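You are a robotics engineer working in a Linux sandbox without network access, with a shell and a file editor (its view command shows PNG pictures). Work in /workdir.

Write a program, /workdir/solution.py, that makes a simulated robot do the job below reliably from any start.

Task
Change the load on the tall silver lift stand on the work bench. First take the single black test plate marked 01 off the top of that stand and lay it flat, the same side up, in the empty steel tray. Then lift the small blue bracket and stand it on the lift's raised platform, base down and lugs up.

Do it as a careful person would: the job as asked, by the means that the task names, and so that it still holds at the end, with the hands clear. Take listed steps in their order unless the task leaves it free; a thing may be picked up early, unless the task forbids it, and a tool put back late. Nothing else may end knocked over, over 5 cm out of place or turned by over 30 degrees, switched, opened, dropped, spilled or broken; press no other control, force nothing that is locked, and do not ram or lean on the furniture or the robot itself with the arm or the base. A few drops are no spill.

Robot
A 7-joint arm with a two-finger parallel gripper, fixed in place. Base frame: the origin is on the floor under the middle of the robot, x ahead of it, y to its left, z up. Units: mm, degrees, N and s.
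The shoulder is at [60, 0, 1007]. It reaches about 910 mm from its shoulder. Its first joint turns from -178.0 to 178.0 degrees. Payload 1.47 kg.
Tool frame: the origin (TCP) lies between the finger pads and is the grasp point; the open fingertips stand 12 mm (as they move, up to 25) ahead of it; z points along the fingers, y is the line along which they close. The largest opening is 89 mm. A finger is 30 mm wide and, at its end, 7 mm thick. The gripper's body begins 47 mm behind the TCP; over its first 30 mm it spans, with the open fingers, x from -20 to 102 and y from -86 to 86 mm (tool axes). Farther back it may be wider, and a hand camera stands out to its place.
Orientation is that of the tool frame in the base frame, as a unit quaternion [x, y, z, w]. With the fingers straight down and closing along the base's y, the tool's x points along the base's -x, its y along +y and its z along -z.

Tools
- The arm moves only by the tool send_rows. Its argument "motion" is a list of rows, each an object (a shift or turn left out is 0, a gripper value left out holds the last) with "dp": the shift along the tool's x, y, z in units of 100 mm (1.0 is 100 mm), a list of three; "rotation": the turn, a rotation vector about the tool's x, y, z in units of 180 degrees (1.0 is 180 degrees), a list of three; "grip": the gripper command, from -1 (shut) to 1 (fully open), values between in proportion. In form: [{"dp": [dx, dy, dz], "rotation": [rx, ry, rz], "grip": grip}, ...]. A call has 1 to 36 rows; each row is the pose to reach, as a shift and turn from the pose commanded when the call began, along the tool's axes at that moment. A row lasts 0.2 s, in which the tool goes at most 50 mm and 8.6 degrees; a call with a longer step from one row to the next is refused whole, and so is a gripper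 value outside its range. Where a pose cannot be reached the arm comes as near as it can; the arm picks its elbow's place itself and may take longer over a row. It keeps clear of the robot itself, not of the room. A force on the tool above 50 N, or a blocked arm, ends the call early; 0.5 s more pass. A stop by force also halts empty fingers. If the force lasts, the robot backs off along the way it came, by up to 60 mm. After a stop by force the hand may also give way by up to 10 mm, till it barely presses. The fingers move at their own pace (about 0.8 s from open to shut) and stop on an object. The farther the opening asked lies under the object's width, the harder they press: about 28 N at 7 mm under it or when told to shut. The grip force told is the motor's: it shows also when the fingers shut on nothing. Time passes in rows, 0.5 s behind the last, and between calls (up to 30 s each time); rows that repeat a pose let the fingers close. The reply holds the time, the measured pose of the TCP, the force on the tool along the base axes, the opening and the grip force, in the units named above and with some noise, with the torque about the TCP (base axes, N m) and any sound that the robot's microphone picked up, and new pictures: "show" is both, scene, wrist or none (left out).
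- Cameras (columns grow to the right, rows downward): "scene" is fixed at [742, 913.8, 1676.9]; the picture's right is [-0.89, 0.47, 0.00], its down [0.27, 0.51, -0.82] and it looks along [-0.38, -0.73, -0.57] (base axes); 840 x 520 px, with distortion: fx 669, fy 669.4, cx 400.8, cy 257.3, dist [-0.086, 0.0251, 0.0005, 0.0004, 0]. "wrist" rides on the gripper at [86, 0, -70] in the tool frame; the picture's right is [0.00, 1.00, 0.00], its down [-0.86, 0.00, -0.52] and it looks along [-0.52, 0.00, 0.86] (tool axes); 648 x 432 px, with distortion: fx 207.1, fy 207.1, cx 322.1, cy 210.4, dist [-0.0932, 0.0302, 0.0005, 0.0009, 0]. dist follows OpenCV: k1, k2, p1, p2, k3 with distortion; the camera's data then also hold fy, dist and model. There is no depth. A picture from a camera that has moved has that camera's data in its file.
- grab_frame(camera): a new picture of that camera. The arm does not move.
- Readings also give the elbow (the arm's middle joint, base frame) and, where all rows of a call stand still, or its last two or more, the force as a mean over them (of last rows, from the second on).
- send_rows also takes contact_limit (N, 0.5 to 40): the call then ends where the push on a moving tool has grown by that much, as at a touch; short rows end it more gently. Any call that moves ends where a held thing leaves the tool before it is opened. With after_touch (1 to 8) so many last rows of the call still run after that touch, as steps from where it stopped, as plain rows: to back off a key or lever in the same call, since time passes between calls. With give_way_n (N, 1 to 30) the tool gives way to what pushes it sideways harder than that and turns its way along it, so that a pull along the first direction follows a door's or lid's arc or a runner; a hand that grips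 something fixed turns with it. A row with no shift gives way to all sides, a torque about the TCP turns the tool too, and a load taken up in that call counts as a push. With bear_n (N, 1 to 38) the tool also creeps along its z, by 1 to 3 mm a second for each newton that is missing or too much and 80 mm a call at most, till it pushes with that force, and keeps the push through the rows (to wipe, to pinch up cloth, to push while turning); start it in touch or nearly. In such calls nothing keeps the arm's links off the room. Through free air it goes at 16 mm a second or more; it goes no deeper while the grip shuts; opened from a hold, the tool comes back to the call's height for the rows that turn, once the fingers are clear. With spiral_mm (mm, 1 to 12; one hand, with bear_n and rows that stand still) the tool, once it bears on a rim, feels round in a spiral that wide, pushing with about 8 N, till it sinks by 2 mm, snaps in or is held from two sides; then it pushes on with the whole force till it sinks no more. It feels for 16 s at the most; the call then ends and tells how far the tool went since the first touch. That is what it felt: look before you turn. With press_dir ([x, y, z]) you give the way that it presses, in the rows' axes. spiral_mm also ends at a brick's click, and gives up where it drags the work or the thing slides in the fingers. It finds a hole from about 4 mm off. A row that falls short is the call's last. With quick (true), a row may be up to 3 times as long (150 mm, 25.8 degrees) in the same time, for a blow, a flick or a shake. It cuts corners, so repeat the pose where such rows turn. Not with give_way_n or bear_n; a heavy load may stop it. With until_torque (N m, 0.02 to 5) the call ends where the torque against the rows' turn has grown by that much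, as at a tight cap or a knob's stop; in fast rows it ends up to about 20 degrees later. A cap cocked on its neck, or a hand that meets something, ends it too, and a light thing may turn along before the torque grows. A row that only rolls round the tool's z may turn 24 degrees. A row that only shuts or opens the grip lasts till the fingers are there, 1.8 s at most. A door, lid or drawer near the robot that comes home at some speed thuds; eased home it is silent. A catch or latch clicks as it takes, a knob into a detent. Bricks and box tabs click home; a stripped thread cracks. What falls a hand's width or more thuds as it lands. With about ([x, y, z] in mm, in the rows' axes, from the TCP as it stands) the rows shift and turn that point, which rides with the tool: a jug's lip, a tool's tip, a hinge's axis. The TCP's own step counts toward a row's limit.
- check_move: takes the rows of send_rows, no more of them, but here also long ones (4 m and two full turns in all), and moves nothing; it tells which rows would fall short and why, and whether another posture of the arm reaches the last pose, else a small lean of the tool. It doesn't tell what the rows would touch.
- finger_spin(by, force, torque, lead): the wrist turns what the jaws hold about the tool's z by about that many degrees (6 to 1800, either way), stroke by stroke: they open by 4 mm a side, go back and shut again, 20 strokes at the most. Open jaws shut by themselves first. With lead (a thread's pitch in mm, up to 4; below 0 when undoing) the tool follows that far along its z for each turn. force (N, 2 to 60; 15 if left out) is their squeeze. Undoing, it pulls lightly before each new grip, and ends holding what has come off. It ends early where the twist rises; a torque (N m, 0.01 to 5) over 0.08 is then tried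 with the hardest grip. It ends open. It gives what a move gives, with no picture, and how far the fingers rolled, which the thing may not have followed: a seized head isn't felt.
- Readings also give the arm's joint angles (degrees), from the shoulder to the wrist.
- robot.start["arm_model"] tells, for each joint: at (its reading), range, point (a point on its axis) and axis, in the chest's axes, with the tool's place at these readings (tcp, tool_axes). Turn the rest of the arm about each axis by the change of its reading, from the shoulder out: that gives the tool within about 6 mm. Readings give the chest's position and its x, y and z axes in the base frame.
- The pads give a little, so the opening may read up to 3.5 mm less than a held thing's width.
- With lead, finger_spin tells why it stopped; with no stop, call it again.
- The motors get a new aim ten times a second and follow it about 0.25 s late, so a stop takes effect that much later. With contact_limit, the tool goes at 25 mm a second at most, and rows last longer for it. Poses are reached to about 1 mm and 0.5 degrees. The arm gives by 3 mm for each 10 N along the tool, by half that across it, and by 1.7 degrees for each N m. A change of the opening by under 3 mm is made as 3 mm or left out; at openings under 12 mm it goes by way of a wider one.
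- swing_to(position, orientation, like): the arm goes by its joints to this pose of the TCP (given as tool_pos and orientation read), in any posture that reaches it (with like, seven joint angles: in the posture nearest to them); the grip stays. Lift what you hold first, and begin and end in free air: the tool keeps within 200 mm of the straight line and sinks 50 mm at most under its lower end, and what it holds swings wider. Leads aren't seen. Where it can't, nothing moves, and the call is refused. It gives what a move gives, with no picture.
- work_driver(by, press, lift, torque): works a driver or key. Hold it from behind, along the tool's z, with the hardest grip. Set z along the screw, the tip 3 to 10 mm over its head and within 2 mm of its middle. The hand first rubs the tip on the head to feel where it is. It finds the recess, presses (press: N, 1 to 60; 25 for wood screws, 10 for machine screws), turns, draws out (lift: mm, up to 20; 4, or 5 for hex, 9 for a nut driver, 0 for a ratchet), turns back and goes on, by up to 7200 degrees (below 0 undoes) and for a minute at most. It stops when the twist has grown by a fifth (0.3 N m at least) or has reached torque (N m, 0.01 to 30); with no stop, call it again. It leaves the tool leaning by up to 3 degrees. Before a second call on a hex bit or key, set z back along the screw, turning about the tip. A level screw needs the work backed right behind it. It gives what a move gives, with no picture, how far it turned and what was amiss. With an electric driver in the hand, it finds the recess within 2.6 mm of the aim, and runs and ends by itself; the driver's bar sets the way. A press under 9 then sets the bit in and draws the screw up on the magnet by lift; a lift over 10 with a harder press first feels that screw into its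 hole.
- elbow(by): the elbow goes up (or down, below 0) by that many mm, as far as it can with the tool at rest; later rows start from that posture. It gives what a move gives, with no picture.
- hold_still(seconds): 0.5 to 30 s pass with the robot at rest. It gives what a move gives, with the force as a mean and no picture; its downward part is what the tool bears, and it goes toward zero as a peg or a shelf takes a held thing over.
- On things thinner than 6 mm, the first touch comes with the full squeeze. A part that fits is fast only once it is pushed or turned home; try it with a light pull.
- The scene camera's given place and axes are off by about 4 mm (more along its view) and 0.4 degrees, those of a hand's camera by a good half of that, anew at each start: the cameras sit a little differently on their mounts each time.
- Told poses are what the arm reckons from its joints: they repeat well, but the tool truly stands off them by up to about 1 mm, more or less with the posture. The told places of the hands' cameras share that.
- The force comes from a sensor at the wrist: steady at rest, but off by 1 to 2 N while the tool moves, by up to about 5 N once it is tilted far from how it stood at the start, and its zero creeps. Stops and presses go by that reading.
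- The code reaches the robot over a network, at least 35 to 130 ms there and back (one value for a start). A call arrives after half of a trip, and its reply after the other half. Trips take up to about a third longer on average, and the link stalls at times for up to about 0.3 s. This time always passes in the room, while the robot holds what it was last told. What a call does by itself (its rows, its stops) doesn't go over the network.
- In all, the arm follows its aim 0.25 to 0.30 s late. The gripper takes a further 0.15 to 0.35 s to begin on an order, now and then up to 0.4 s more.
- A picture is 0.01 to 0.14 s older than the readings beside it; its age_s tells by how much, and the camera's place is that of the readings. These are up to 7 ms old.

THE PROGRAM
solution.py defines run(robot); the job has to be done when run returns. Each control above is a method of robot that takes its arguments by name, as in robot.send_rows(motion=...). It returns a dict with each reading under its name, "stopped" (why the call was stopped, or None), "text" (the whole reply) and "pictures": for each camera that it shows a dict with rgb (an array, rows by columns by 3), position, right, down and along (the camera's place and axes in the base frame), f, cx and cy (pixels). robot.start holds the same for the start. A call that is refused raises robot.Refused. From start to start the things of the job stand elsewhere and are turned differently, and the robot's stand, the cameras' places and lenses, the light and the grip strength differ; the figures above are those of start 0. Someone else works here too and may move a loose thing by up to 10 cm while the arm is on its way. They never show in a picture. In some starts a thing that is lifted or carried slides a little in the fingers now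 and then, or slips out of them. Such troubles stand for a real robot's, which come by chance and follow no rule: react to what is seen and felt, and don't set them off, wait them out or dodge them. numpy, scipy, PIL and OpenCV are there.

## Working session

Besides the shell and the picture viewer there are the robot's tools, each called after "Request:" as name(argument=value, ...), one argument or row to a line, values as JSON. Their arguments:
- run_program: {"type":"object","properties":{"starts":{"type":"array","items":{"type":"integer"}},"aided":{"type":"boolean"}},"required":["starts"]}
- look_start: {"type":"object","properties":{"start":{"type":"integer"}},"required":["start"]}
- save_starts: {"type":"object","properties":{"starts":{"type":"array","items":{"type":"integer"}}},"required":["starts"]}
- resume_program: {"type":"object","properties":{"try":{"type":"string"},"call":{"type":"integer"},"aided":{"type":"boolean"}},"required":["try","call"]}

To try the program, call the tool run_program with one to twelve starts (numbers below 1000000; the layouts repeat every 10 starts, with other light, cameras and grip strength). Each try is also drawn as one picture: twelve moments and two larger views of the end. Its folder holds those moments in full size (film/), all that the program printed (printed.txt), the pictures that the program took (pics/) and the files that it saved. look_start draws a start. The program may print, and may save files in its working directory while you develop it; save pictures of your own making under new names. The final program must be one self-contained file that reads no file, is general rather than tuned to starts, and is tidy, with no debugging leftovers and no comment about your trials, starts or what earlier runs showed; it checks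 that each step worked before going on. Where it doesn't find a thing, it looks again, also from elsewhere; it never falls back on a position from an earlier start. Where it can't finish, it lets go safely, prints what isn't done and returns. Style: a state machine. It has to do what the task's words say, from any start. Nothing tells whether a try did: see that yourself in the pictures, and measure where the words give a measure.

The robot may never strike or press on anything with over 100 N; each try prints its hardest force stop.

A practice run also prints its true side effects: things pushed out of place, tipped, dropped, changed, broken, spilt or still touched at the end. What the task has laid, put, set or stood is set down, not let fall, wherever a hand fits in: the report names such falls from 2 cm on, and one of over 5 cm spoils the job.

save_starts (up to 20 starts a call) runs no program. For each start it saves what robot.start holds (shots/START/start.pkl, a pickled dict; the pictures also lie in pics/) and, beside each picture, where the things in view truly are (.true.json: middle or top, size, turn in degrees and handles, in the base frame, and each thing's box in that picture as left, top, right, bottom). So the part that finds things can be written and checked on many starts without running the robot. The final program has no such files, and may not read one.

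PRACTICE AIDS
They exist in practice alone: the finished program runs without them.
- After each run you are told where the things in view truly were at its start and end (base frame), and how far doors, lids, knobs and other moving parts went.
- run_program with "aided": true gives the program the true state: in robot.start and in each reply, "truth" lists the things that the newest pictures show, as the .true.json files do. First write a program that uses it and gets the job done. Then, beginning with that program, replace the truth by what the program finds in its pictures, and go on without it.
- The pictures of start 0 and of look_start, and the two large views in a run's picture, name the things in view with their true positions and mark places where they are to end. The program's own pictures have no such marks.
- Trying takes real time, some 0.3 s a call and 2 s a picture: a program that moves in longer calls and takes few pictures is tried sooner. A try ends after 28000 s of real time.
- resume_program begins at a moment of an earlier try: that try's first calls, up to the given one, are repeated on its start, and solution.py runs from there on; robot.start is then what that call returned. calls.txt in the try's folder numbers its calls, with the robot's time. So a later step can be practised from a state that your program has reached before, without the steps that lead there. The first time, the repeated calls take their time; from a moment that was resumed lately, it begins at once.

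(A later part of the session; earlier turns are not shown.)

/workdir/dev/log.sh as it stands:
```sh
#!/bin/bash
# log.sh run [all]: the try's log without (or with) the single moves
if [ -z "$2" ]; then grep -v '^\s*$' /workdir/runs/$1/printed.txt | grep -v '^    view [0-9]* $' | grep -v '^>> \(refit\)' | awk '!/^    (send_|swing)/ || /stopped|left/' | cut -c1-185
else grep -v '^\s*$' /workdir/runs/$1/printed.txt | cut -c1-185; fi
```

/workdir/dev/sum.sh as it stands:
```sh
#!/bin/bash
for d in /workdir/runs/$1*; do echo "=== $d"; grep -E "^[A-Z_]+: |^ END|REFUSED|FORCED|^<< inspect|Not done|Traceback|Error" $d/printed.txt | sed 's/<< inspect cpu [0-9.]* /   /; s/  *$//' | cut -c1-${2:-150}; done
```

```bash
cd /workdir && dev/sum.sh 018 | grep -v "^   the"; dev/log.sh 018_start49 | grep -v "<< refit\|measure_hold" | sed -n 8,40p | cut -c1-190
```

```text
=== /workdir/runs/018_start40
FORCED tray error [-71.1 -51.3   0.    0.    0.  -24.7]
 END {'SURVEY': 1, 'INSPECT': 1, 'PICK': 2, 'CARRY': 3, 'LOWER': 2, 'CHECK': 2, 'REVIEW': 1} todo []
=== /workdir/runs/018_start42
FORCED tray error [75.5 51.4  0.   0.   0.  16.4]
 END {'SURVEY': 1, 'INSPECT': 1, 'PICK': 2, 'CARRY': 3, 'FIND_TRAY': 1, 'LOWER': 2, 'CHECK': 2, 'REVIEW': 1} todo []
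=== /workdir/runs/018_start46
FORCED tray error [ 23.5 -33.4   0.    0.    0.   -3.3]
 END {'SURVEY': 1, 'INSPECT': 1, 'PICK': 2, 'CARRY': 3, 'LOWER': 2, 'CHECK': 2, 'REVIEW': 1} todo []
=== /workdir/runs/018_start47
FORCED tray error [ 43.4   2.    0.    0.    0.  -13.8]
INSPECT: no place to look from can be reached
PICK: the blue bracket is not where it was
CARRY: the blue bracket left the fingers
 END {'SURVEY': 1, 'SEARCH': 1, 'INSPECT': 6, 'PICK': 4, 'CARRY': 4, 'LOWER': 2, 'CHECK': 2, 'REVIEW': 1} todo []
=== /workdir/runs/018_start48
FORCED tray error [  6.6 -45.    0.    0.    0.    3.3]
 END {'SURVEY': 1, 'INSPECT': 1, 'PICK': 2, 'CARRY': 4, 'FIND_TRAY': 1, 'LOWER': 2, 'CHECK': 2, 'REVIEW': 1} todo []
=== /workdir/runs/018_start49
FORCED tray error [ 66.7 -28.9   0.    0.    0.   11.9]
PICK: the test plate left the fingers
 END {'SURVEY': 1, 'INSPECT': 2, 'PICK': 3, 'CARRY': 2, 'LOWER': 2, 'CHECK': 2, 'REVIEW': 1} todo []
      fit refit_load colour support 0.99 seen 1.00 moved [2.8 1.4]
    send_ n=8 t=36.8 p=[558.9, 405.4, 1254.4] F=[-0.1, 0.1, -0.2] w=50.4 J=[18, 14, 25, 68, -2, 65, -7] L=99.8 stopped in row 1: the held thing left the tool; th
<< pick cpu 7.1 the test plate [ 560.7  407.4 1215.2] yaw 47.0 slope 0.0 TRUE [564.0, 410.0, 1216.0] -42.0 tilt 0 [1213.0, 1218.0]
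PICK: the test plate left the fingers
>> inspect
      fit refit_tray yellow support 0.21 seen 1.00 moved [16.5 11.5]
   tray [311.3 360.9 900. ] yaw 55.2 slope 0.0  TRUE [312.0, 359.0, 903.0] -125.0 tilt None None lift [ 560.7  407.4 1212.7] yaw 47.0 slope 0.0
<< inspect cpu 2.2 the test plate [ 563.4  410.5 1216.9] yaw 48.0 slope 4.9 TRUE [564.0, 410.0, 1216.0] -42.0 tilt 0 [1213.0, 1218.0]
>> pick
   PLAN pick az 49 tilt 34 width 80.0 at [-2.   0.   6.7] cost 1.46 J [ 31. -10.   0.  92.  14.  66. -17.]
      fit refit_load colour support 0.73 seen 1.00 moved [1.3 3.2]
      fit refit_load colour support 0.88 seen 1.00 moved [1.8 3.4]
<< pick cpu 5.9 the test plate [ 564.1  409.4 1215.9] yaw 47.9 slope 4.9 TRUE [481.0, 315.0, 1254.0] -42.0 tilt 4 [1247.0, 1261.0]
>> carry
   PLAN place final True [309.7 359.4 924.7] az 55 tilt 35 cost 0.43 J [ 55. -33.   0. 140.  -0.  39.   0.]
    view 009 held [311.7 360.7 939.9] yaw 55.1 slope 3.2 change [[5.0, -0.0, -6.4], [0.0, -3.2, -0.0]] TRUE [312.0, 361.0, 940.0] -35.0 tilt 4 [935.0, 945.0]
      fit refit_tray yellow support 1.00 seen 0.44 moved [2.2 0.1]
   tray [311.9 358.7 900. ] yaw 55.1 slope 0.0  TRUE [312.0, 359.0, 903.0] -125.0 tilt None None lift [ 560.7  407.4 1212.7] yaw 47.0 slope 0.0
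<< carry cpu 0.5 the test plate [ 564.1  409.4 1215.9] yaw 47.9 slope 4.9 TRUE [312.0, 359.0, 941.0] -35.0 tilt 0 [938.0, 944.0]
>> lower
    send_ n=17 t=77.8 p=[310.5, 357.5, 925.3] F=[0.0, 0.0, 0.3] w=80.0 J=[34, -20, 26, 156, 28, 12, -20] L=99.3 stopped in row 11: the force on the tool changed b
    send_ n=12 t=80.2 p=[310.4, 357.6, 925.2] F=[0.4, 0.2, 0.3] w=80.0 J=[34, -20, 26, 156, 28, 12, -20] L=99.3 stopped in row 6: the force on the tool changed by
<< lower cpu 0.0 the test plate [311.9 358.7 905.5] yaw 55.1 slope 0.0 TRUE [311.0, 359.0, 906.0] -35.0 tilt 0 [904.0, 909.0]
>> check
      fit check colour support 1.00 seen 1.00 moved [1.3 0.5]
      fit refit_tray yellow support 1.00 seen 0.87 moved [0.8 0.1]
   tray [312.  359.5 900. ] yaw 55.0 slope 0.0  TRUE [313.0, 360.0, 903.0] -125.0 tilt None None lift [ 560.7  407.4 1212.7] yaw 47.0 slope 0.0
<< check cpu 0.1 the test plate [310.5 358.5 905.5] yaw 55.6 slope 0.0 TRUE [311.0, 359.0, 906.0] -35.0 tilt 0 [904.0, 909.0]
>> inspect
      match_bracket 0.84 [354.   35.6 900. ] yaw 122.8 slope 0.0
<< inspect cpu 1.3 the blue bracket [354.   35.6 900. ] yaw 122.8 slope 0.0 TRUE [354.0, 35.0, 919.0] -57.0 tilt 0 [900.0, 938.0]
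>> pick
   PLAN pick az -57 tilt 45 width 28 at [ 7.6 -0.  30.6] cost 2.41 J [ 37. -42.   5. 140. -41.  89. 101.]
```

```bash
cd /workdir && ls && ls dev && cat dev/build.sh && wc -l dev/p*.py && ls runs | tail -20
```

```text
__pycache__
dev
pics
runs
shots
solution.py
start0
base.py
build.sh
cam.py
dbg.py
e1.py
e2.py
e3.py
e4.py
e5.py
ed.py
kin.py
log.sh
mont.py
old
p1_geometry.py
p2_vision.py
p3_models.py
p4_motion.py
p5_job.py
pv.py
sim.py
simrun.sh
sum.sh
t_case.py
t_hold.py
t_lift.py
util.py
vis.py
x_drop.py
x_swing.py
x_tray.py
#!/bin/bash
# build.sh [dbg] [extra files]
cd /workdir; cat dev/p1_geometry.py dev/p2_vision.py dev/p3_models.py dev/p4_motion.py dev/p5_job.py > dev/vis.py
cp dev/vis.py solution.py
for f in "$@"; do cat dev/$f.py >> solution.py; done
python3 -m py_compile solution.py && wc -l solution.py
  182 dev/p1_geometry.py
  282 dev/p2_vision.py
  385 dev/p3_models.py
  354 dev/p4_motion.py
  355 dev/p5_job.py
    8 dev/pv.py
 1566 total
014_start22
014_start23
014_start24
014_start25
014_start26
014_start27
015_start21
016_start21
017_start30
017_start31
017_start32
017_start33
017_start34
017_start35
018_start40
018_start42
018_start46
018_start47
018_start48
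018_start49
```

```bash
cd /workdir && cat dev/p1_geometry.py dev/p2_vision.py
```

```text
"""Changes the load on the lift stand: the test plate goes into the tray, the bracket onto the lift.

Things are found by fitting their known shapes to the hand camera's pictures. Grips and postures are
planned on a model of the arm, and a state machine (class Job) does and checks one step after another.
Poses are 4 x 4 matrices in the base frame; units are mm, degrees and N.
"""
import copy
import functools
import itertools
from dataclasses import dataclass, replace
from enum import Enum, auto

import cv2
import numpy as np
from scipy.spatial.transform import Rotation

BENCH_Z = 900.0
PLATE_SIZE, PLATE_THICK = 80.0, 5.0
PLATFORM_SIZE, PLATFORM_HEIGHT = 76.0, 313.0
TRAY_SIZE, TRAY_RIM, TRAY_FLOOR = (200.0, 125.0), 22.0, 3.0
FULL_OPENING = 88.9
TRAVEL_Z = BENCH_Z + 200


# ---------------------------------------------------------------- geometry

def shift(x=0.0, y=0.0, z=0.0):
    pose = np.eye(4)
    pose[:3, 3] = x, y, z
    return pose


def turn(axis, degrees):
    pose = np.eye(4)
    pose[:3, :3] = Rotation.from_euler(axis, degrees, degrees=True).as_matrix()
    return pose


def leaning(azimuth, tilt):
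    """Hand whose fingers point down, leaning by tilt toward azimuth, with the camera on that side."""
    return turn('z', azimuth) @ turn('y', -tilt) @ turn('x', 180)


def apply(pose, points):
    """Points (n, 3) under a pose, or under each of a stack of poses."""
    return points @ np.swapaxes(pose[..., :3, :3], -1, -2) + pose[..., None, :3, 3]


def heading(vector):
    return np.degrees(np.arctan2(vector[1], vector[0]))


def polar(radius, azimuth):
    return radius * np.array([np.cos(np.radians(azimuth)), np.sin(np.radians(azimuth))])


def slope(pose):
    """Angle between a pose's z axis and the vertical."""
    return np.degrees(np.arccos(np.clip(pose[2, 2], -1, 1)))


def difference(start, end):
    """Shift and rotation vector from one pose to another, in the first one's axes."""
    step = np.linalg.inv(start) @ end
    return step[:3, 3], Rotation.from_matrix(step[:3, :3]).as_rotvec(degrees=True)


def distance(start, end):
    """Length and angle between two poses."""
    return tuple(np.linalg.norm(part) for part in difference(start, end))


def close(start, end, length, angle):
    return all(np.less(distance(start, end), (length, angle)))


def between(start, end, shares):
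    """Poses at the given shares of the straight way between two poses."""
    move, spin = difference(start, end)
    steps = np.tile(np.eye(4), (len(shares), 1, 1))
    steps[:, :3, 3] = np.outer(shares, move)
    steps[:, :3, :3] = Rotation.from_rotvec(np.outer(shares, spin), degrees=True).as_matrix()
    return start @ steps


def nudged(pose, change):
    """A pose shifted along, and turned about its own origin round, the base axes."""
    result = pose.copy()
    result[:3, 3] += change[:3]
    result[:3, :3] = Rotation.from_rotvec(change[3:], degrees=True).as_matrix() @ pose[:3, :3]
    return result


def block(xs, ys, zs):
    return np.array(list(itertools.product(xs, ys, zs)), float)


def filled(corners, spacing):
    """A grid of points throughout a body with eight corners, ordered as block() orders them."""
    grid = corners.reshape(2, 2, 2, 3)
    for axis in range(3):
        first, last = np.split(grid, 2, axis)
        count = int(np.ceil(np.linalg.norm(last - first, axis=-1).max() / spacing)) + 1
        grid = np.concatenate([first + share * (last - first) for share in np.linspace(0, 1, count)], axis)
    return grid.reshape(-1, 3)


# ---------------------------------------------------------------- shapes, as lists of convex parts

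def slab(size, low, high):
    return block((-size / 2, size / 2), (-size / 2, size / 2), (low, high))


def lug(ys):
    profile = [(-15, 7), (15, 7)] + [polar(15, angle) + (0, 23) for angle in range(0, 181, 20)]
    return np.array([(x, y, z) for x, z in profile for y in ys], float)


def tray_rim():
    """Only the rim gives the tray a dependable outline, since its outer walls mirror the bench."""
    inner = np.array(TRAY_SIZE) / 2 - 7
    rim = [(inner + polar(7, angle)) * signs for angle in (0, 45, 90)
           for signs in itertools.product((-1, 1), repeat=2)]
    return np.array([(x, y, z) for x, y in rim for z in (TRAY_RIM - 3, TRAY_RIM)])


PLATE_SHAPE = [slab(PLATE_SIZE, -PLATE_THICK / 2, PLATE_THICK / 2)]
PLATFORM_SHAPE = [slab(PLATFORM_SIZE, -4, 0)]
TRAY_SHAPE = [tray_rim()]
BRACKET_SHAPE = [block((-35, 35), (-14, 14), (0, 7)), lug((-14, -7)), lug((7, 14))]

# Room taken by the lift, from its platform's top, with x pointing away from the robot.
LIFT_BOXES = np.array([[(-38, -38, -5), (38, 38, 0)],          # platform
                       [(-10, 53, -200), (10, 100, 0)],        # upright with the limit switch
                       [(-6, 68, 0), (6, 92, 25)],             # the switch's arm
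                       [(-10, -94, -200), (10, -70, -4)],      # plain upright
                       [(-40, -40, -170), (40, 72, -70)],      # flange and lever
                       [(-17, -100, -194), (80, 100, -70)],    # crossbar, and the hoses behind it
                       [(-23, -23, -320), (90, 23, -190)],     # post
                       [(-34, -34, -320), (34, 34, -306)],     # foot
                       [(-48, -154, -320), (8, -64, -270)]],   # box with the air buttons
                      float)


def fingertip_z(opening):
    """How far the fingertips stand ahead of the TCP: their linkage carries them forward as they shut."""
    return np.sqrt(55.0 ** 2 - (35.5 - (FULL_OPENING - opening) / 2) ** 2) - 30.0


def finger_pair(opening, width, ys, zs):
    """Two boxes that ride with the fingers; ys count outward from the pads and zs from the tips."""
    return [block((-width / 2, width / 2), side * (opening / 2 + np.array(ys)), fingertip_z(opening) + np.array(zs))
            for side in (-1, 1)]


def finger_shape(opening):
    """The two pads, the ribs on their backs and their roots."""
    return (finger_pair(opening, 30, (0, 7), (-37, 0)) + finger_pair(opening, 8, (7, 12), (-21, -9))
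            + finger_pair(opening, 30, (7, 12), (-37, -21)))


def hand_shape(opening):
    """The hand without its fingers: two links, the body, the box on its back and the camera."""
    root, half = fingertip_z(opening) - 37, opening / 2
    links = [np.array([(x, side * y, z) for x in (-15, 15)
                       for y, z in ((half, root), (20, -75), (half + 16, root), (half / 2 + 66, -75))])
             for side in (-1, 1)]
    body = np.array([(sx * x, sy * 56, z) for sx in (-1, 1) for sy in (-1, 1) for x, z in ((21, -46), (40, -130))])
    return links + [body, block((-56, -30), (-18, 18), (-115, -78)), block((72, 108), (-20, 20), (-88, -54))]


def resting(shape, orientation, z):
    """Pose in which a shape, so turned, touches the level z, with its middle over the origin."""
    points = apply(orientation, np.vstack(shape))
    middle = (points.min(0) + points.max(0)) / 2
    return shift(-middle[0], -middle[1], z - points[:, 2].min()) @ orientation


def lowest(shape, pose):
    return apply(pose, np.vstack(shape))[:, 2].min()


# ---------------------------------------------------------------- vision

class View:
    """One picture, its colours scaled so that the bench is (1, 1, 1), with its camera."""

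    def __init__(self, picture, offset=(0, 0, 0)):
        self.axes = np.array([picture['right'], picture['down'], picture['along']], float)
        self.origin = np.array(picture['position'], float) + np.array(offset) @ self.axes
        self.focus = np.array([picture['f'], picture.get('fy', picture['f'])], float)
        self.centre = np.array([picture['cx'], picture['cy']], float)
        self.lens = np.array(picture.get('dist', np.zeros(5)), float)

        rgb = cv2.GaussianBlur(np.asarray(picture['rgb'], np.float32), (0, 0), 0.6)
        red, green, blue = cv2.split(rgb)
        level = (red + green) / 2
        wood = (level > 80) & (blue < 0.65 * level) & (blue > 0.35 * level) & (abs(green - 1.08 * red) < 0.17 * level)
        self.colour = rgb / (np.median(rgb[wood], axis=0) if wood.any() else np.float32([155, 165, 80]))
        red, green, blue = cv2.split(self.colour)
        self.light = (red + green) / 2
        self.yellow = (self.light - 0.6 * blue) / 0.4          # bench 1, grey 0, blue below 0
        self.warmth = self.yellow + 2 * self.light             # lowest for what is dark blue
        self.bench = (self.yellow > 0.55 * self.light + 0.03) & (abs(green - red) < 0.13 * self.light + 0.02)
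        self.blue = self.yellow < -0.35 * self.light - 0.15
        self.visible = np.ones(self.light.shape, bool)

    def within(self, frame):
        """The same view, for poses given in another frame."""
        other = copy.copy(self)
        other.axes, other.origin = self.axes @ frame[:3, :3], (self.origin - frame[:3, 3]) @ frame[:3, :3]
        return other

    def local(self, points):
        return (points - self.origin) @ self.axes.T

    def project(self, points):
        local = self.local(points)
        x, y = np.moveaxis(np.clip(local[..., :2] / np.maximum(local[..., 2:], 1.0), -3, 3), -1, 0)
        k1, k2, p1, p2, k3 = self.lens
        r2 = x * x + y * y
        gain = 1 + r2 * (k1 + r2 * (k2 + r2 * k3))
        bent = np.stack([x * gain + 2 * p1 * x * y + p2 * (r2 + 2 * x * x),
                         y * gain + 2 * p2 * x * y + p1 * (r2 + 2 * y * y)], -1)
        return bent * self.focus + self.centre

    def sample(self, image, pixels):
        """An image's values at a 2-D array of pixel positions; 0 outside of the picture."""
        return cv2.remap(image.astype(np.float32, copy=False), pixels.astype(np.float32), None, cv2.INTER_LINEAR)

    def rim(self, points, spacing):
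        """Points round the outline of a convex part, about spacing pixels apart, and the way it runs there."""
        local = self.local(points)
        flat = local[:, :2] / np.maximum(local[:, 2:], 1.0)
        order = cv2.convexHull(flat.astype(np.float32), returnPoints=False)[:, 0]
        along, ways = [], []
        for a, b in zip(order, np.roll(order, -1)):
            count = int(np.clip(np.linalg.norm(flat[b] - flat[a]) * self.focus[0] / spacing + 0.5, 1, 80))
            way = points[b] - points[a]
            along.append(points[a] + np.outer((np.arange(count) + 0.5) / count, way))
            ways.append(np.tile(way / max(np.linalg.norm(way), 1e-6), (count, 1)))
        return np.vstack(along), np.vstack(ways)

    def silhouette(self, shape, pose, grow=0):
        mask = np.zeros(self.light.shape, np.uint8)
        for part in shape:
            pixels = self.project(self.rim(apply(pose, part), 1.5)[0])
            cv2.fillPoly(mask, [np.round(pixels * 8).astype(np.int32)], 1, shift=3)
        return cv2.dilate(mask, np.ones((2 * grow + 1,) * 2, np.uint8)) > 0

    def hide(self, shape, pose, grow):
        self.visible &= ~self.silhouette(shape, pose, grow)

    def outline(self, shape, pose):
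        """Points on a shape's outline, in its own frame, with their pixels and outward normals."""
        rims = [self.rim(apply(pose, part), 3.0) for part in shape]
        polygons = [self.project(points).astype(np.float32) for points, _ in rims]
        found = []
        for index, (points, ways) in enumerate(rims):
            pixels = self.project(points)
            runs = self.project(points + 0.2 * ways) - pixels
            normals = np.c_[runs[:, 1], -runs[:, 0]] / np.maximum(np.linalg.norm(runs, axis=1), 1e-9)[:, None]
            outer = np.array([all(cv2.pointPolygonTest(polygon, tuple(pixel), False) < 0
                                  for other, polygon in enumerate(polygons) if other != index)
                              for pixel in pixels + normals])
            found.append(np.c_[apply(np.linalg.inv(pose), points), pixels, normals][outer if outer.any() else [0]])
        return np.split(np.vstack(found), [3, 5], axis=1)

    def edges(self, pixels, normals, reach, cue):
        """Offset and strength of the best edge along each normal; strength -1 where the place is hidden."""
        steps = np.arange(-reach - 0.5, reach + 0.75, 0.5)
        lines = pixels[:, None] + steps[:, None] * normals[:, None]
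        along = normals[:, None, ::-1] * (1, -1)
        values = np.mean([self.sample(getattr(self, cue), lines + k * along) for k in (-2, 0, 2)], axis=0)
        rise = values[:, 2:] - values[:, :-2]
        if cue == 'colour':
            rise = np.linalg.norm(rise, axis=-1) / np.sqrt(3)
        free = self.sample(self.visible, lines) > 0.99
        rise = np.where(free[:, 2:] & free[:, :-2], rise, 0)
        steps = steps[1:-1]
        peak = (rise[:, 1:-1] >= rise[:, :-2]) & (rise[:, 1:-1] > rise[:, 2:])
        merit = np.sqrt(np.maximum(rise[:, 1:-1], 0)) * peak * np.exp(-(steps[1:-1] / reach) ** 2)
        best, rows = merit.argmax(1) + 1, np.arange(len(rise))
        before, top, after = (rise[rows, best + k] for k in (-1, 0, 1))
        offsets = steps[best] + 0.25 * (after - before) / np.maximum(2 * top - before - after, 1e-6)
        strength = np.where(merit.max(1) > 0, top, 0)
        return np.clip(offsets, -reach, reach), np.where(free[:, len(steps) // 2 + 1], strength, -1)


def level_grid(middle, reach, cell, z):
    """Points of a square grid on a level; rows run along y, columns along x."""
    steps = np.arange(-reach, reach + cell / 2, cell)
    x, y = np.meshgrid(middle[0] + steps, middle[1] + steps)
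    return np.dstack([x, y, np.full_like(x, z)])


# How far a fit may shift along and turn about the axes of its frame.
SLIDING = np.array([50, 50, 0, 0, 0, 20.0])
LEVEL = np.array([50, 50, 30, 0, 0, 20.0])
LOOSE = np.array([50, 50, 30, 20, 20, 20.0])
BETWEEN_PADS = np.array([3, 0, 3, 0, 3, 0.0])
FAINTEST_EDGE = {'light': 0.02, 'colour': 0.02, 'yellow': 0.08, 'warmth': 0.1}


@dataclass
class Fit:
    pose: np.ndarray
    support: float     # share of the visible outline that lies on an edge
    seen: float        # share of the outline that is visible, in the best view

    def good(self, support=0.7, seen=0.35):
        return self.support >= support and self.seen >= seen


def fit_outline(shape, pose, views, cue, freedom, reach=8.0):
    """Moves a shape until its outline lies on the edges in the views, looking up to reach pixels away."""
    free = np.flatnonzero(freedom)
    total = np.zeros(len(free))
    for span in np.maximum(reach * np.array([1, 1, 0.7, 0.7, 0.5, 0.35, 0.25, 0, 0]), 2.0):
        matrix, vector = np.diag(freedom[free] ** -2.0), -total * freedom[free] ** -2.0
        for view in views:
            points, pixels, normals = view.outline(shape, pose)
            offsets, strength = view.edges(pixels, normals, span, cue)
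            weights = np.clip(strength / (4 * FAINTEST_EDGE[cue]), 0, 1) / (1 + (offsets / (0.35 * span)) ** 2)
            rates = np.column_stack([
                ((view.project(apply(nudged(pose, 0.1 * np.eye(6)[k]), points)) - pixels) * normals).sum(1) / 0.1
                for k in free])
            matrix += rates.T @ (rates * weights[:, None])
            vector += rates.T @ (offsets * weights)
        change = np.zeros(6)
        change[free] = np.linalg.solve(matrix, vector)
        total += change[free]
        pose = nudged(pose, change)
    on_edge, seen = [], []
    for view in views:
        offsets, strength = view.edges(*view.outline(shape, pose)[1:], 3.0, cue)
        on_edge.extend(((abs(offsets) < 1.5) & (strength > FAINTEST_EDGE[cue]))[strength >= 0])
        seen.append(np.mean(strength >= 0))
    return Fit(pose, np.mean(on_edge or [0]), max(seen))


def mount_offset(picture, tool, opening):
    """How far the hand camera sits off its told place, judged by the fingertips in its picture, or None."""
    view = View(picture)
    view.hide(finger_pair(opening, 34, (9, 14), (-45, -19)) + finger_pair(opening, 34, (-4, 14), (-45, -30)), tool, 3)
    fit = Fit(tool, 0, 0)
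    for reach in (10, 3):
        fit = fit_outline(finger_pair(opening, 29, (0.3, 7.8), (-40, -1.7)), fit.pose, [view], 'light',
                          np.array([3, 3, 3, 0, 0, 0.0]), reach)
    return view.axes @ (tool - fit.pose)[:3, 3] if fit.good(0.75) else None


def rectangle_scores(view, size, cue, grid, yaws):
    """For each yaw and place, how well a rectangle with a plain top that is not bench matches the view."""
    cell = grid[0, 1, 0] - grid[0, 0, 0]
    pixels = view.project(grid)
    seen = cv2.erode(np.float32(view.sample(view.visible, pixels) > 0.99), np.ones((3, 3), np.uint8))
    image = cv2.GaussianBlur(view.sample(getattr(view, cue), pixels), (0, 0), 0.8)
    gx, gy = (np.atleast_3d(cv2.Sobel(image, -1, *order, scale=1 / 8)) for order in ((1, 0), (0, 1)))
    xx, yy, xy = (gx * gx).mean(2), (gy * gy).mean(2), (gx * gy).mean(2)
    edge = (xx + yy) / (xx + yy + FAINTEST_EDGE[cue] ** 2) * seen
    double_angle = (xx - yy + 2j * xy) / (xx + yy + 1e-9) * edge
    unfit = np.maximum(edge, view.sample(view.bench, pixels) * seen)

    half = np.array(size) / 2
    window = level_grid((0, 0), cell * np.ceil(np.hypot(*half) / cell + 2), cell, 0)
    scores = []
    for yaw in yaws:
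        u, v = np.moveaxis(abs(window @ turn('z', yaw)[:3, :2]) - half, -1, 0)
        ends, sides = np.exp(-(u / cell) ** 2) * (v < 0), np.exp(-(v / cell) ** 2) * (u < 0)
        inside = np.float32((u < -3 * cell) & (v < -3 * cell))
        across = np.float32((double_angle * np.exp(-2j * np.radians(yaw))).real)
        length = np.maximum(cv2.filter2D(seen, -1, ends + sides), 0.7 * (ends + sides).sum())
        area = np.maximum(cv2.filter2D(seen, -1, inside), 10)
        scores.append(cv2.filter2D(across, -1, ends - sides) / length - cv2.filter2D(unfit, -1, inside) / area)
    return np.array(scores)


def match_rectangles(views, size, cue, z, middle, reach):
    """The few best matches in all views together, as (score, pose), for a rectangle on the level z."""
    grid = level_grid(middle, reach, min(size) / 28, z)
    yaws = range(0, 90 if size[0] == size[1] else 180, 5)
    scores = np.mean([rectangle_scores(view, size, cue, grid, yaws) for view in views], axis=0)
    best, matches = scores.max(0), []
    while len(matches) < 3 and best.max() > 0.15:
        row, column = np.unravel_index(best.argmax(), best.shape)
        matches.append((best.max(), shift(*grid[row, column]) @ turn('z', yaws[scores[:, row, column].argmax()])))
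        best[np.linalg.norm(grid - grid[row, column], axis=-1) < min(size) / 2] = 0
    return matches


def find_rectangle(shape, size, levels, views, cue, freedom, middle, reach):
    """The pose of a flat rectangular thing whose top is at about one of the levels, or None."""
    top = np.vstack(shape)[:, 2].max()
    fits = [(score, fit_outline(shape, pose @ shift(z=-top), views, cue, freedom, 6.0))
            for z in levels for score, pose in match_rectangles(views, size, cue, z, middle, reach)]
    found = [(score + fit.support, fit.pose) for score, fit in fits
             if fit.good(0.68, 0.5) and score > 0.25 and score + fit.support > 1.1]
    return max(found, key=lambda item: item[0])[1] if found else None


def shows_mark(view, pose):
    """Whether the face of the plate that is turned to the camera bears the white number in a corner."""
    side = np.sign((view.origin - pose[:3, 3]) @ pose[:3, 2])
    grid = level_grid((0, 0), 37, 0.5, side * PLATE_THICK / 2)
    pixels = view.project(apply(pose, grid))
    face = view.sample(view.light, pixels)
    ground = cv2.morphologyEx(cv2.GaussianBlur(face, (0, 0), 1.5), cv2.MORPH_OPEN, np.ones((25, 25), np.uint8))
    corners = (abs(grid[..., :2]).min(-1) > 20) & (abs(grid[..., :2]).max(-1) < 36)
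    writing = (face - ground > 0.09) & corners & (view.sample(view.visible, pixels) > 0.99)
    return writing.sum() > 40


def blue_spots(view, z):
    """Places on a level where a patch of blue, about as large as the bracket, lies clear of other things."""
    count, labels, stats, _ = cv2.connectedComponentsWithStats(
        cv2.morphologyEx(np.uint8(view.blue & view.visible), cv2.MORPH_CLOSE, np.ones((3, 3), np.uint8)))
    spots = []
    for label in range(1, count):
        if stats[label, cv2.CC_STAT_AREA] < 25:
            continue
        pixel = np.argwhere(labels == label).mean(0)[::-1]
        flat = cv2.undistortPoints(((pixel - view.centre) / view.focus)[None, None], np.eye(3), view.lens)[0, 0]
        ray = np.append(flat, 1) @ view.axes
        depth = (z - view.origin[2]) / min(ray[2], -1e-6)
        area = stats[label, cv2.CC_STAT_AREA] * (depth / view.focus[0]) ** 2 / np.linalg.norm(ray)
        if 500 < area < 4500 and depth < 1500:
            spots.append(view.origin + depth * ray)
    return spots


def blue_overlap(views, pose):
    """Intersection over union of the bracket's silhouette and the blue near it, in the worst view."""
    overlaps = []
    for view in views:
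        body = view.silhouette(BRACKET_SHAPE, pose) & view.visible
        near = view.silhouette([block((-50, 50), (-30, 30), (-12, 50))], pose) & view.visible
        if body.sum() > 30:
            overlaps.append((body & view.blue).sum() / (body | view.blue & near).sum())
    return min(overlaps, default=0.0)


# The ways in which the bracket can lie: on its base, on its side, or on its lugs and one end.
BRACKET_LIES = [(np.eye(4), 180), (turn('x', 90), 360), (turn('y', 131.4), 360)]


def match_bracket(views, spot, z):
    """The lie of the bracket near a spot on the level z that explains the views best, as (overlap, pose)."""
    fits = []
    for orientation, period in BRACKET_LIES:
        guesses = [shift(*spot[:2]) @ resting(BRACKET_SHAPE, turn('z', yaw) @ orientation, z)
                   for yaw in range(0, period, 20)]
        guesses.sort(key=lambda pose: -blue_overlap(views, pose))
        for guess in guesses[:period // 120]:
            pose = fit_outline(BRACKET_SHAPE, guess, views, 'warmth', SLIDING).pose
            fits.append((blue_overlap(views, pose), pose))
    fits.sort(key=lambda item: -item[0])
    if len(views) > 1:
        for _, guess in fits[:3]:
            pose = fit_outline(BRACKET_SHAPE, guess, views, 'warmth', LOOSE).pose
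            fits.append((blue_overlap(views, pose) - 0.04, pose))
    return max(fits, key=lambda item: item[0])
```

```bash
cd /workdir && cat dev/p3_models.py
```

```text
# ---------------------------------------------------------------- the arm and the room

class Arm:
    """Kinematics for many postures at once."""

    def __init__(self, start):
        model = start['arm_model']
        chest, tool = shift(*start['chest position']), shift(*model['tcp'])
        chest[:3, :3], tool[:3, :3] = np.transpose(start['chest axes']), np.transpose(model['tool_axes'])
        self.tool = chest @ tool
        self.tool[:3, :3] = Rotation.from_matrix(self.tool[:3, :3]).as_matrix()
        self.points = apply(chest, np.array(model['point'], float))
        self.axes = np.array(model['axis']) @ chest[:3, :3].T
        self.axes /= np.linalg.norm(self.axes, axis=1, keepdims=True)
        self.zero = np.array(model['at'], float)
        self.low, self.high = np.array(model['range'], float).T
        self.low[3] = 35.0                                     # keeps the elbow from stretching out
        self.shoulder = self.points[1]

    def forward(self, joints):
        """The tool's poses, and a point on and the direction of each joint's axis."""
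        frames = np.tile(np.eye(4), (len(joints), 1, 1))
        points, axes = [], []
        for point, axis, angles in zip(self.points, self.axes, np.radians(joints - self.zero).T):
            points.append(frames[:, :3, :3] @ point + frames[:, :3, 3])
            axes.append(frames[:, :3, :3] @ axis)
            step = np.tile(np.eye(4), (len(joints), 1, 1))
            step[:, :3, :3] = Rotation.from_rotvec(np.outer(angles, axis)).as_matrix()
            step[:, :3, 3] = point - step[:, :3, :3] @ point
            frames = frames @ step
        return frames @ self.tool, np.stack(points, 1), np.stack(axes, 1)

    def strain(self, joints):
        """Cost of each joint's angle: high near its limits, and for an elbow or wrist turned aside."""
        margin = np.maximum(np.minimum(joints - self.low, self.high - joints), 0)
        return 2 * np.exp(-margin / 10) + (joints / 90) ** 2 * np.array([0, 0, 0.6, 0, 0.1, 0, 0])

    def solve(self, poses, joints, rounds):
        """Postures near the given ones that reach the poses, and whether each does so within the limits."""
        for left in range(rounds, -1, -1):
            tools, points, axes = self.forward(joints)
            twist = Rotation.from_matrix(poses[:, :3, :3] @ np.swapaxes(tools[:, :3, :3], 1, 2)).as_rotvec()
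            error = np.c_[(poses - tools)[:, :3, 3] / 250, twist]
            if left == 0:
                break
            rates = np.concatenate([np.cross(axes, tools[:, None, :3, 3] - points) / 250, axes], 2)
            ease = np.clip(self.strain(joints - 1) - self.strain(joints + 1), -0.05, 0.05) * (left > 3)
            wanted = error - (ease[:, None] @ rates)[:, 0]
            gains = np.linalg.solve(np.swapaxes(rates, 1, 2) @ rates + 1e-3 * np.eye(6), wanted[..., None])
            step = np.degrees(ease + (rates @ gains)[..., 0])
            joints = joints + step * 25 / np.maximum(abs(step).max(1, keepdims=True), 25)
            joints[:, ::2] = (joints[:, ::2] + 180) % 360 - 180
            joints[:, 1::2] = np.clip(joints[:, 1::2], self.low[1::2], self.high[1::2])
        inside = np.minimum(joints - self.low, self.high - joints).min(1) > 5
        return joints, inside & (abs(error).max(1) < 0.01)

    def seeds(self, poses):
        """Postures to start from, several for each pose: the elbow up and the wrist in different ways."""
        wrists = list(itertools.product((0, 90, 170, -90), (60, -60)))
        joints = np.array([[heading(pose[:3, 3] - 200 * pose[:3, 2] - self.shoulder), 0, 0, 110, *wrist, 0]
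                           for pose in poses for wrist in wrists], float)
        left = np.swapaxes(self.forward(joints)[0][:, :3, :3], 1, 2) @ np.repeat(poses, len(wrists), 0)[:, :3, :3]
        joints[:, 6] = np.degrees(np.arctan2(left[:, 1, 0] - left[:, 0, 1], left[:, 0, 0] + left[:, 1, 1]))
        return joints.reshape(len(poses), len(wrists), 7)

    def follow(self, poses, joints):
        """The postures on straight ways through poses, or None where the arm cannot follow them smoothly."""
        path = [joints]
        for start, end in zip(poses, poses[1:]):
            length, angle = distance(start, end)
            for pose in between(start, end, np.linspace(0, 1, int(max(length / 20, angle / 7)) + 2)):
                solved, reached = self.solve(pose[None], path[-1][None], 5)
                if not reached[0] or abs(solved[0] - path[-1]).max() > 60:
                    return None
                path.append(solved[0])

    def raised(self, joints):
        """A posture with the same wrist, but with the elbow up and the hand drawn in and high."""
        wrist = self.forward(joints[None])[1][0, 5]
        return np.r_[heading(wrist - self.shoulder), -25, 0, 90, joints[4:]]

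    def spheres(self, joints):
        """Centres and radii of spheres that cover the arm from the hand's flange to the elbow."""
        tools, points, _ = self.forward(joints)
        elbow, wrist = points[:, 3:4], points[:, 5:6]
        forearm = wrist + np.linspace(0, 1, 6)[:, None] * (elbow - wrist)
        flange = apply(tools, np.array([[0, 0, -150.0], [0, 0, -200], [0, 0, -247]]))
        return np.concatenate([flange, forearm], 1), np.array([52, 52, 55] + [65] * 6)


@functools.lru_cache(maxsize=None)
def hand_spheres(opening):
    """Points that fill the hand, and the room that each of them needs."""
    fingers = np.vstack([filled(part, 5) for part in finger_shape(opening)])
    rest = np.vstack([filled(part, 15) for part in hand_shape(opening)])
    return np.vstack([fingers, rest]), np.r_[np.zeros(len(fingers)), np.full(len(rest), 4.0)]


class Room:
    """What is known of the bench: the lift, the tray, and where other things lie."""
    CELL, REACH = 3.0, 900.0

    def __init__(self, shoulder):
        self.shoulder = shoulder
        self.facing = 0.0                              # the direction in which the work lies
        self.lift = self.tray = None
        self.mishaps = []                              # poses of the tool where picking or putting went wrong
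        self.grid = level_grid(shoulder, self.REACH, self.CELL, BENCH_Z)
        self.seen = np.zeros(self.grid.shape[:2], bool)
        self.bare = np.zeros_like(self.seen)
        self.heights = np.zeros(self.seen.shape)
        self.inland = np.zeros(self.seen.shape)        # distance from the bench's edge

    @property
    def middle(self):
        """The middle of the part of the bench that the arm works on."""
        return np.r_[self.shoulder[:2] + polar(400, self.facing), BENCH_Z]

    def set_lift(self, platform):
        """Takes a level pose on the platform's top, of which any side may face the robot."""
        self.facing, yaw = heading(platform[:3, 3] - self.shoulder), heading(platform[:3, 0])
        self.lift = shift(*platform[:3, 3]) @ turn('z', yaw + 90 * np.round((self.facing - yaw) / 90))

    def at_lift(self, pose):
        return self.lift is not None and bool(np.linalg.norm((pose - self.lift)[:3, 3]) < 90)

    def tray_margin(self, points):
        """How far points lie inside of the tray's outer edge."""
        return (np.array(TRAY_SIZE) / 2 - abs(apply(np.linalg.inv(self.tray), points)[..., :2])).min(-1)

    def level_at(self, spot):
        """Height of the surface that a thing at this spot would lie on."""
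        if self.at_lift(shift(*spot)):
            return self.lift[2, 3]
        return BENCH_Z + TRAY_FLOOR * (self.tray is not None and self.tray_margin(spot[None])[0] > 0)

    def forget(self):
        self.seen[:] = self.bare[:] = False

    def note(self, view):
        pixels = view.project(self.grid)
        visible = view.sample(view.visible, pixels) > 0.99
        self.seen |= visible
        self.bare |= visible & (view.sample(view.bench, pixels) > 0.99)

    def face_bench(self):
        """Takes the work to lie toward the near part of the bench."""
        offsets = (self.grid - self.shoulder)[..., :2]
        near = np.uint8(self.bare & (np.linalg.norm(offsets, axis=-1) < 600))
        self.facing = heading(offsets[cv2.morphologyEx(near, cv2.MORPH_OPEN, self.disc(70)) > 0].sum(0))

    def cells(self, points):
        index = np.round((points[..., :2] - self.grid[0, 0, :2]) / self.CELL).astype(int)
        return np.clip(index, 0, len(self.grid) - 1)

    def footprint(self, shape, pose, grow):
        mask = np.zeros(self.seen.shape, np.uint8)
        cv2.fillConvexPoly(mask, cv2.convexHull(np.int32(self.cells(apply(pose, np.vstack(shape))))), 1)
        return cv2.dilate(mask, self.disc(2 * grow)) > 0

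    def disc(self, diameter):
        return cv2.getStructuringElement(cv2.MORPH_ELLIPSE, (int(diameter / self.CELL) // 2 * 2 + 1,) * 2)

    def update(self, shape, pose, thin_things=True):
        """Makes the height map, without the thing in hand. Other things are taken to be the taller the wider."""
        self.bare |= self.footprint(shape, pose, 6) & (pose[2, 3] < BENCH_Z + 60)
        if self.tray is not None:
            self.bare |= self.footprint(TRAY_SHAPE, self.tray, 9)
        top = np.zeros(self.seen.shape, np.uint8)
        if self.bare.any():
            cv2.fillConvexPoly(top, cv2.convexHull(cv2.findNonZero(np.uint8(self.bare))), 1)
        self.inland = cv2.distanceTransform(top, cv2.DIST_L2, 5) * self.CELL
        things = np.uint8(self.seen & ~self.bare & (self.inland > 15))
        self.heights[:] = 0
        for width, height in ((6, 9 * thin_things), (24, 45), (100, 120)):
            self.heights[cv2.morphologyEx(things, cv2.MORPH_OPEN, self.disc(width)) > 0] = height
        if self.tray is not None:
            margin = self.tray_margin(self.grid)
            self.heights[margin > -4] = TRAY_RIM
            self.heights[margin > 6] = TRAY_FLOOR

    def over_bench(self, poses):
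        column, row = self.cells(poses[..., :3, 3]).T
        return bool(np.all(self.inland[row, column] > 30))

    def mishaps_at(self, tool):
        return sum(np.linalg.norm((tool - other)[:3, 3]) < 25 and abs(tool[:3, 1] @ other[:3, 1]) > 0.9
                   for other in self.mishaps)

    def clearance(self, points, radii):
        """For each set of spheres, the least gap to the bench, the things on it and the lift."""
        column, row = np.moveaxis(self.cells(points), -1, 0)
        gaps = points[..., 2] - BENCH_Z - self.heights[row, column]
        if self.lift is not None:
            local = apply(np.linalg.inv(self.lift), points)
            near = abs(local[..., :2]).max(-1) < 220
            for low, high in LIFT_BOXES:
                outside = np.maximum(low - local[near], local[near] - high)
                gaps[near] = np.minimum(gaps[near], np.linalg.norm(np.maximum(outside, 0), axis=1)
                                        + np.minimum(outside.max(1), 0))
        return (gaps - radii).min(-1)

    def free_spots(self, near):
        """A few well separated places on the bare bench, handy for the arm and not far from a given one."""
        room = cv2.distanceTransform(np.uint8(self.bare & (self.heights == 0)), cv2.DIST_L2, 5) * self.CELL
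        radius = np.linalg.norm((self.grid - self.shoulder)[..., :2], axis=-1)
        merit = np.minimum(room, 110) - 0.25 * abs(radius - 440) - 0.1 * np.linalg.norm(self.grid - near, axis=-1)
        merit[room < 62] = -np.inf
        spots = []
        while len(spots) < 3 and np.isfinite(merit.max()):
            spots.append(self.grid[np.unravel_index(merit.argmax(), merit.shape)])
            merit[np.linalg.norm(self.grid - spots[-1], axis=-1) < 80] = -np.inf
        return spots

    def gate_over(self, pose):
        """A pose over a low one that is high enough to travel from, and out from under the lift."""
        gate = shift(z=max(0.0, TRAVEL_Z - pose[2, 3])) @ pose
        if self.lift is not None and pose[2, 3] < TRAVEL_Z - 20:
            away = (pose - self.lift)[:2, 3]
            gate[:2, 3] += away * max(0.0, 210 / np.linalg.norm(away) - 1)
        return gate

    def approach(self, tool, back=0.0):
        """The poses passed on the way to a grip: the gate, out in the open, and the hover over it or that far back."""
        up = np.array([0, 0, 1.0]) - tool[2, 1] * tool[:3, 1]
        if self.at_lift(tool):
            hover = shift(*32 * up) @ tool
            return shift(*-125 * self.lift[:3, 0] + (0, 0, 10)) @ hover, hover
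        hover = shift(*65 * up - back * np.cross(up, tool[:3, 1])) @ tool
        return self.gate_over(hover), hover


# ---------------------------------------------------------------- the two loads

@dataclass
class Grip:
    tool: np.ndarray       # the tool's pose in the load's frame
    width: float
    opening: float         # before and after the hold
    cost: float


def pad_points(tool, width):
    return apply(tool, filled(finger_shape(width)[0], 1.0))


def plate_grips():
    """Grips on two opposite edges; the farther the fingertips reach past the plate, the safer the hold."""
    grips = []
    for tilt, depth, off in itertools.product((*range(-60, 30, 15), *range(30, 66, 5)), (12, 6, -0.4), (0, -18, 18)):
        pad = pad_points(leaning(0, tilt), PLATE_SIZE)
        rise = -PLATE_THICK / 2 - depth - pad[:, 2].min()
        touching = abs(pad[:, 2] + rise) < PLATE_THICK / 2
        tool = shift(off - pad[touching, 0].mean(), 0, rise) @ leaning(0, tilt)
        cost = 0.2 / np.sqrt(touching.mean()) + 0.25 * (12 - depth) + abs(tilt) / 60 + abs(off) / 12
        grips += [Grip(turn('x', flip) @ turn('z', yaw) @ tool, PLATE_SIZE, 85.8, cost)
                  for flip in (0, 180) for yaw in range(0, 360, 90)]
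    return grips


def bracket_grips():
    """Grips that close on the faces of the lugs or, less gladly, on other parts of the bracket."""
    def faces(x, y, z):
        return (z < 23) & (abs(x) < 15) | (np.hypot(x, z - 23) < 15)

    def flanks(x, y, z):
        return (z < 23) & (abs(abs(y) - 10.5) < 3.5) & (not np.any((z < 9) & (abs(y) < 16)))

    def ends(x, y, z):
        return (abs(z - 3.5) < 3.5) & (abs(y) < 14)

    def crowns(x, y, z):
        return (abs(x) < 4) & (abs(abs(y) - 10.5) < 3.5)

    kinds = [(faces, shift(z=23), 28, 0), (flanks, shift(z=26) @ turn('z', 90), 30, 1),
             (ends, shift(z=3.5) @ turn('z', 90), 70, 3), (crowns, shift(z=19) @ turn('x', 90), 38, 3)]
    grips = []
    for (touching, aim, width, cost), tilt, depth in itertools.product(
            kinds, (*range(-170, 181, 10), 35, 45, 55), (14, 10, 5, 0)):
        tool = aim @ leaning(0, tilt) @ shift(z=depth - fingertip_z(width))
        share = touching(*pad_points(tool, width).T).mean()
        if share > 0.02:
            cost += 0.5 / np.sqrt(share) + abs(tilt) / 60 + (14 - depth) / 15
            grips += [Grip(turn('z', yaw) @ tool, width, width + 16, cost) for yaw in (0, 180)]
    return grips


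class Load:
    """What is known of a thing that is to be moved."""

    def __init__(self, grips):
        self.grips = grips
        self.pose = None
        self.leads = []            # places to look for it, the likeliest first
        self.handled = False       # the fingers have closed on it
        self.set_down = False      # it was last let go of where it belongs
        self.reseatings = 0        # how often it was found there without that


class Plate(Load):
    """Its origin is its middle, and its z axis comes out of the marked face."""
    name = 'the test plate'
    task = 'lay the test plate in the tray, the same side up'
    shape, size, cue = PLATE_SHAPE, (PLATE_SIZE, PLATE_SIZE), 'colour'

    def __init__(self):
        super().__init__(plate_grips())

    def sightings(self, views, room):
        matches = [match for z in (BENCH_Z + 6, BENCH_Z + 18)
                   for match in match_rectangles(views, self.size, self.cue, z, room.middle, 450)]
        return [pose[:3, 3] for _, pose in sorted(matches, key=lambda match: -match[0])]

    def recognise(self, views, spot, room):
        levels = room.level_at(spot) + np.array([5, 12, 20])
        pose = find_rectangle(self.shape, self.size, levels, views, self.cue, LOOSE, spot, 170)
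        if pose is None:
            return None
        level = room.level_at(pose[:3, 3])
        if not -5 < lowest(self.shape, pose) - level < 50:
            return None
        if slope(pose) < 2.5 and abs(pose[2, 3] - level - PLATE_THICK / 2) < 2.5:
            flat = shift(*pose[:2, 3], level + PLATE_THICK / 2) @ turn('z', heading(pose[:3, 0]))
            pose = fit_outline(self.shape, flat, views, self.cue, SLIDING, 3).pose
        if any(shows_mark(view, pose) for view in views):
            return pose
        return pose @ turn('x', 180) if pose[2, 3] > level + 1 else None

    def seat(self, room):
        return room.tray

    def goals(self, room):
        return [(room.tray @ shift(x, 0, TRAY_FLOOR + PLATE_THICK / 2) @ turn('z', yaw), abs(x) / 60)
                for x in (0, -30, 30) for yaw in range(0, 360, 90)]

    def halfway_lies(self):
        """Ways to put it down for a new grip: face up, or else on an edge, leaning so as to settle face up."""
        return [[resting(self.shape, np.eye(4), 0)],
                [shift(x=35) @ resting(self.shape, turn('y', 76) @ turn('z', yaw), 0) for yaw in range(0, 360, 90)]]

    def is_placed(self, room):
        return (slope(self.pose) < 4 and room.tray_margin(apply(self.pose, self.shape[0])).min() > 0
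                and self.pose[2, 3] < BENCH_Z + TRAY_FLOOR + PLATE_THICK + 2)


class Bracket(Load):
    """Its origin is the middle of its base's underside; x runs along the base and z toward the lugs."""
    name = 'the blue bracket'
    task = "stand the blue bracket on the lift's platform"
    shape, cue = BRACKET_SHAPE, 'warmth'

    def __init__(self):
        super().__init__(bracket_grips())

    def sightings(self, views, room):
        spots = [spot for view in views for spot in blue_spots(view, BENCH_Z + 17)]
        return sorted((spot for spot in spots if np.linalg.norm(spot - room.middle) < 500),
                      key=lambda spot: np.linalg.norm(spot - room.middle))

    def recognise(self, views, spot, room):
        level = room.level_at(spot)
        spots = [min(found, key=lambda other: np.linalg.norm(other - spot))
                 for found in (blue_spots(view, level + 17) for view in views) if found]
        if not spots or np.linalg.norm(np.mean(spots, 0) - spot) > 250:
            return None
        spot = np.mean(spots, 0)
        overlap, pose = match_bracket(views, spot, room.level_at(spot))
        return pose if overlap > 0.62 else None

    def seat(self, room):
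        return room.lift

    def goals(self, room):
        return [(room.lift @ turn('z', yaw), 0.0) for yaw in range(0, 360, 90)]

    def halfway_lies(self):
        """Ways to put it down for a new grip: on its base, or so near to that that it settles there."""
        return [[np.eye(4)], [resting(self.shape, turn('y', tilt), 0) for tilt in (-50, -35, -20, 20, 35, 50)]]

    def is_placed(self, room):
        x, y, z = difference(room.lift, self.pose)[0]
        return slope(self.pose) < 8 and max(abs(x), abs(y)) < 18 and abs(z) < 6
```

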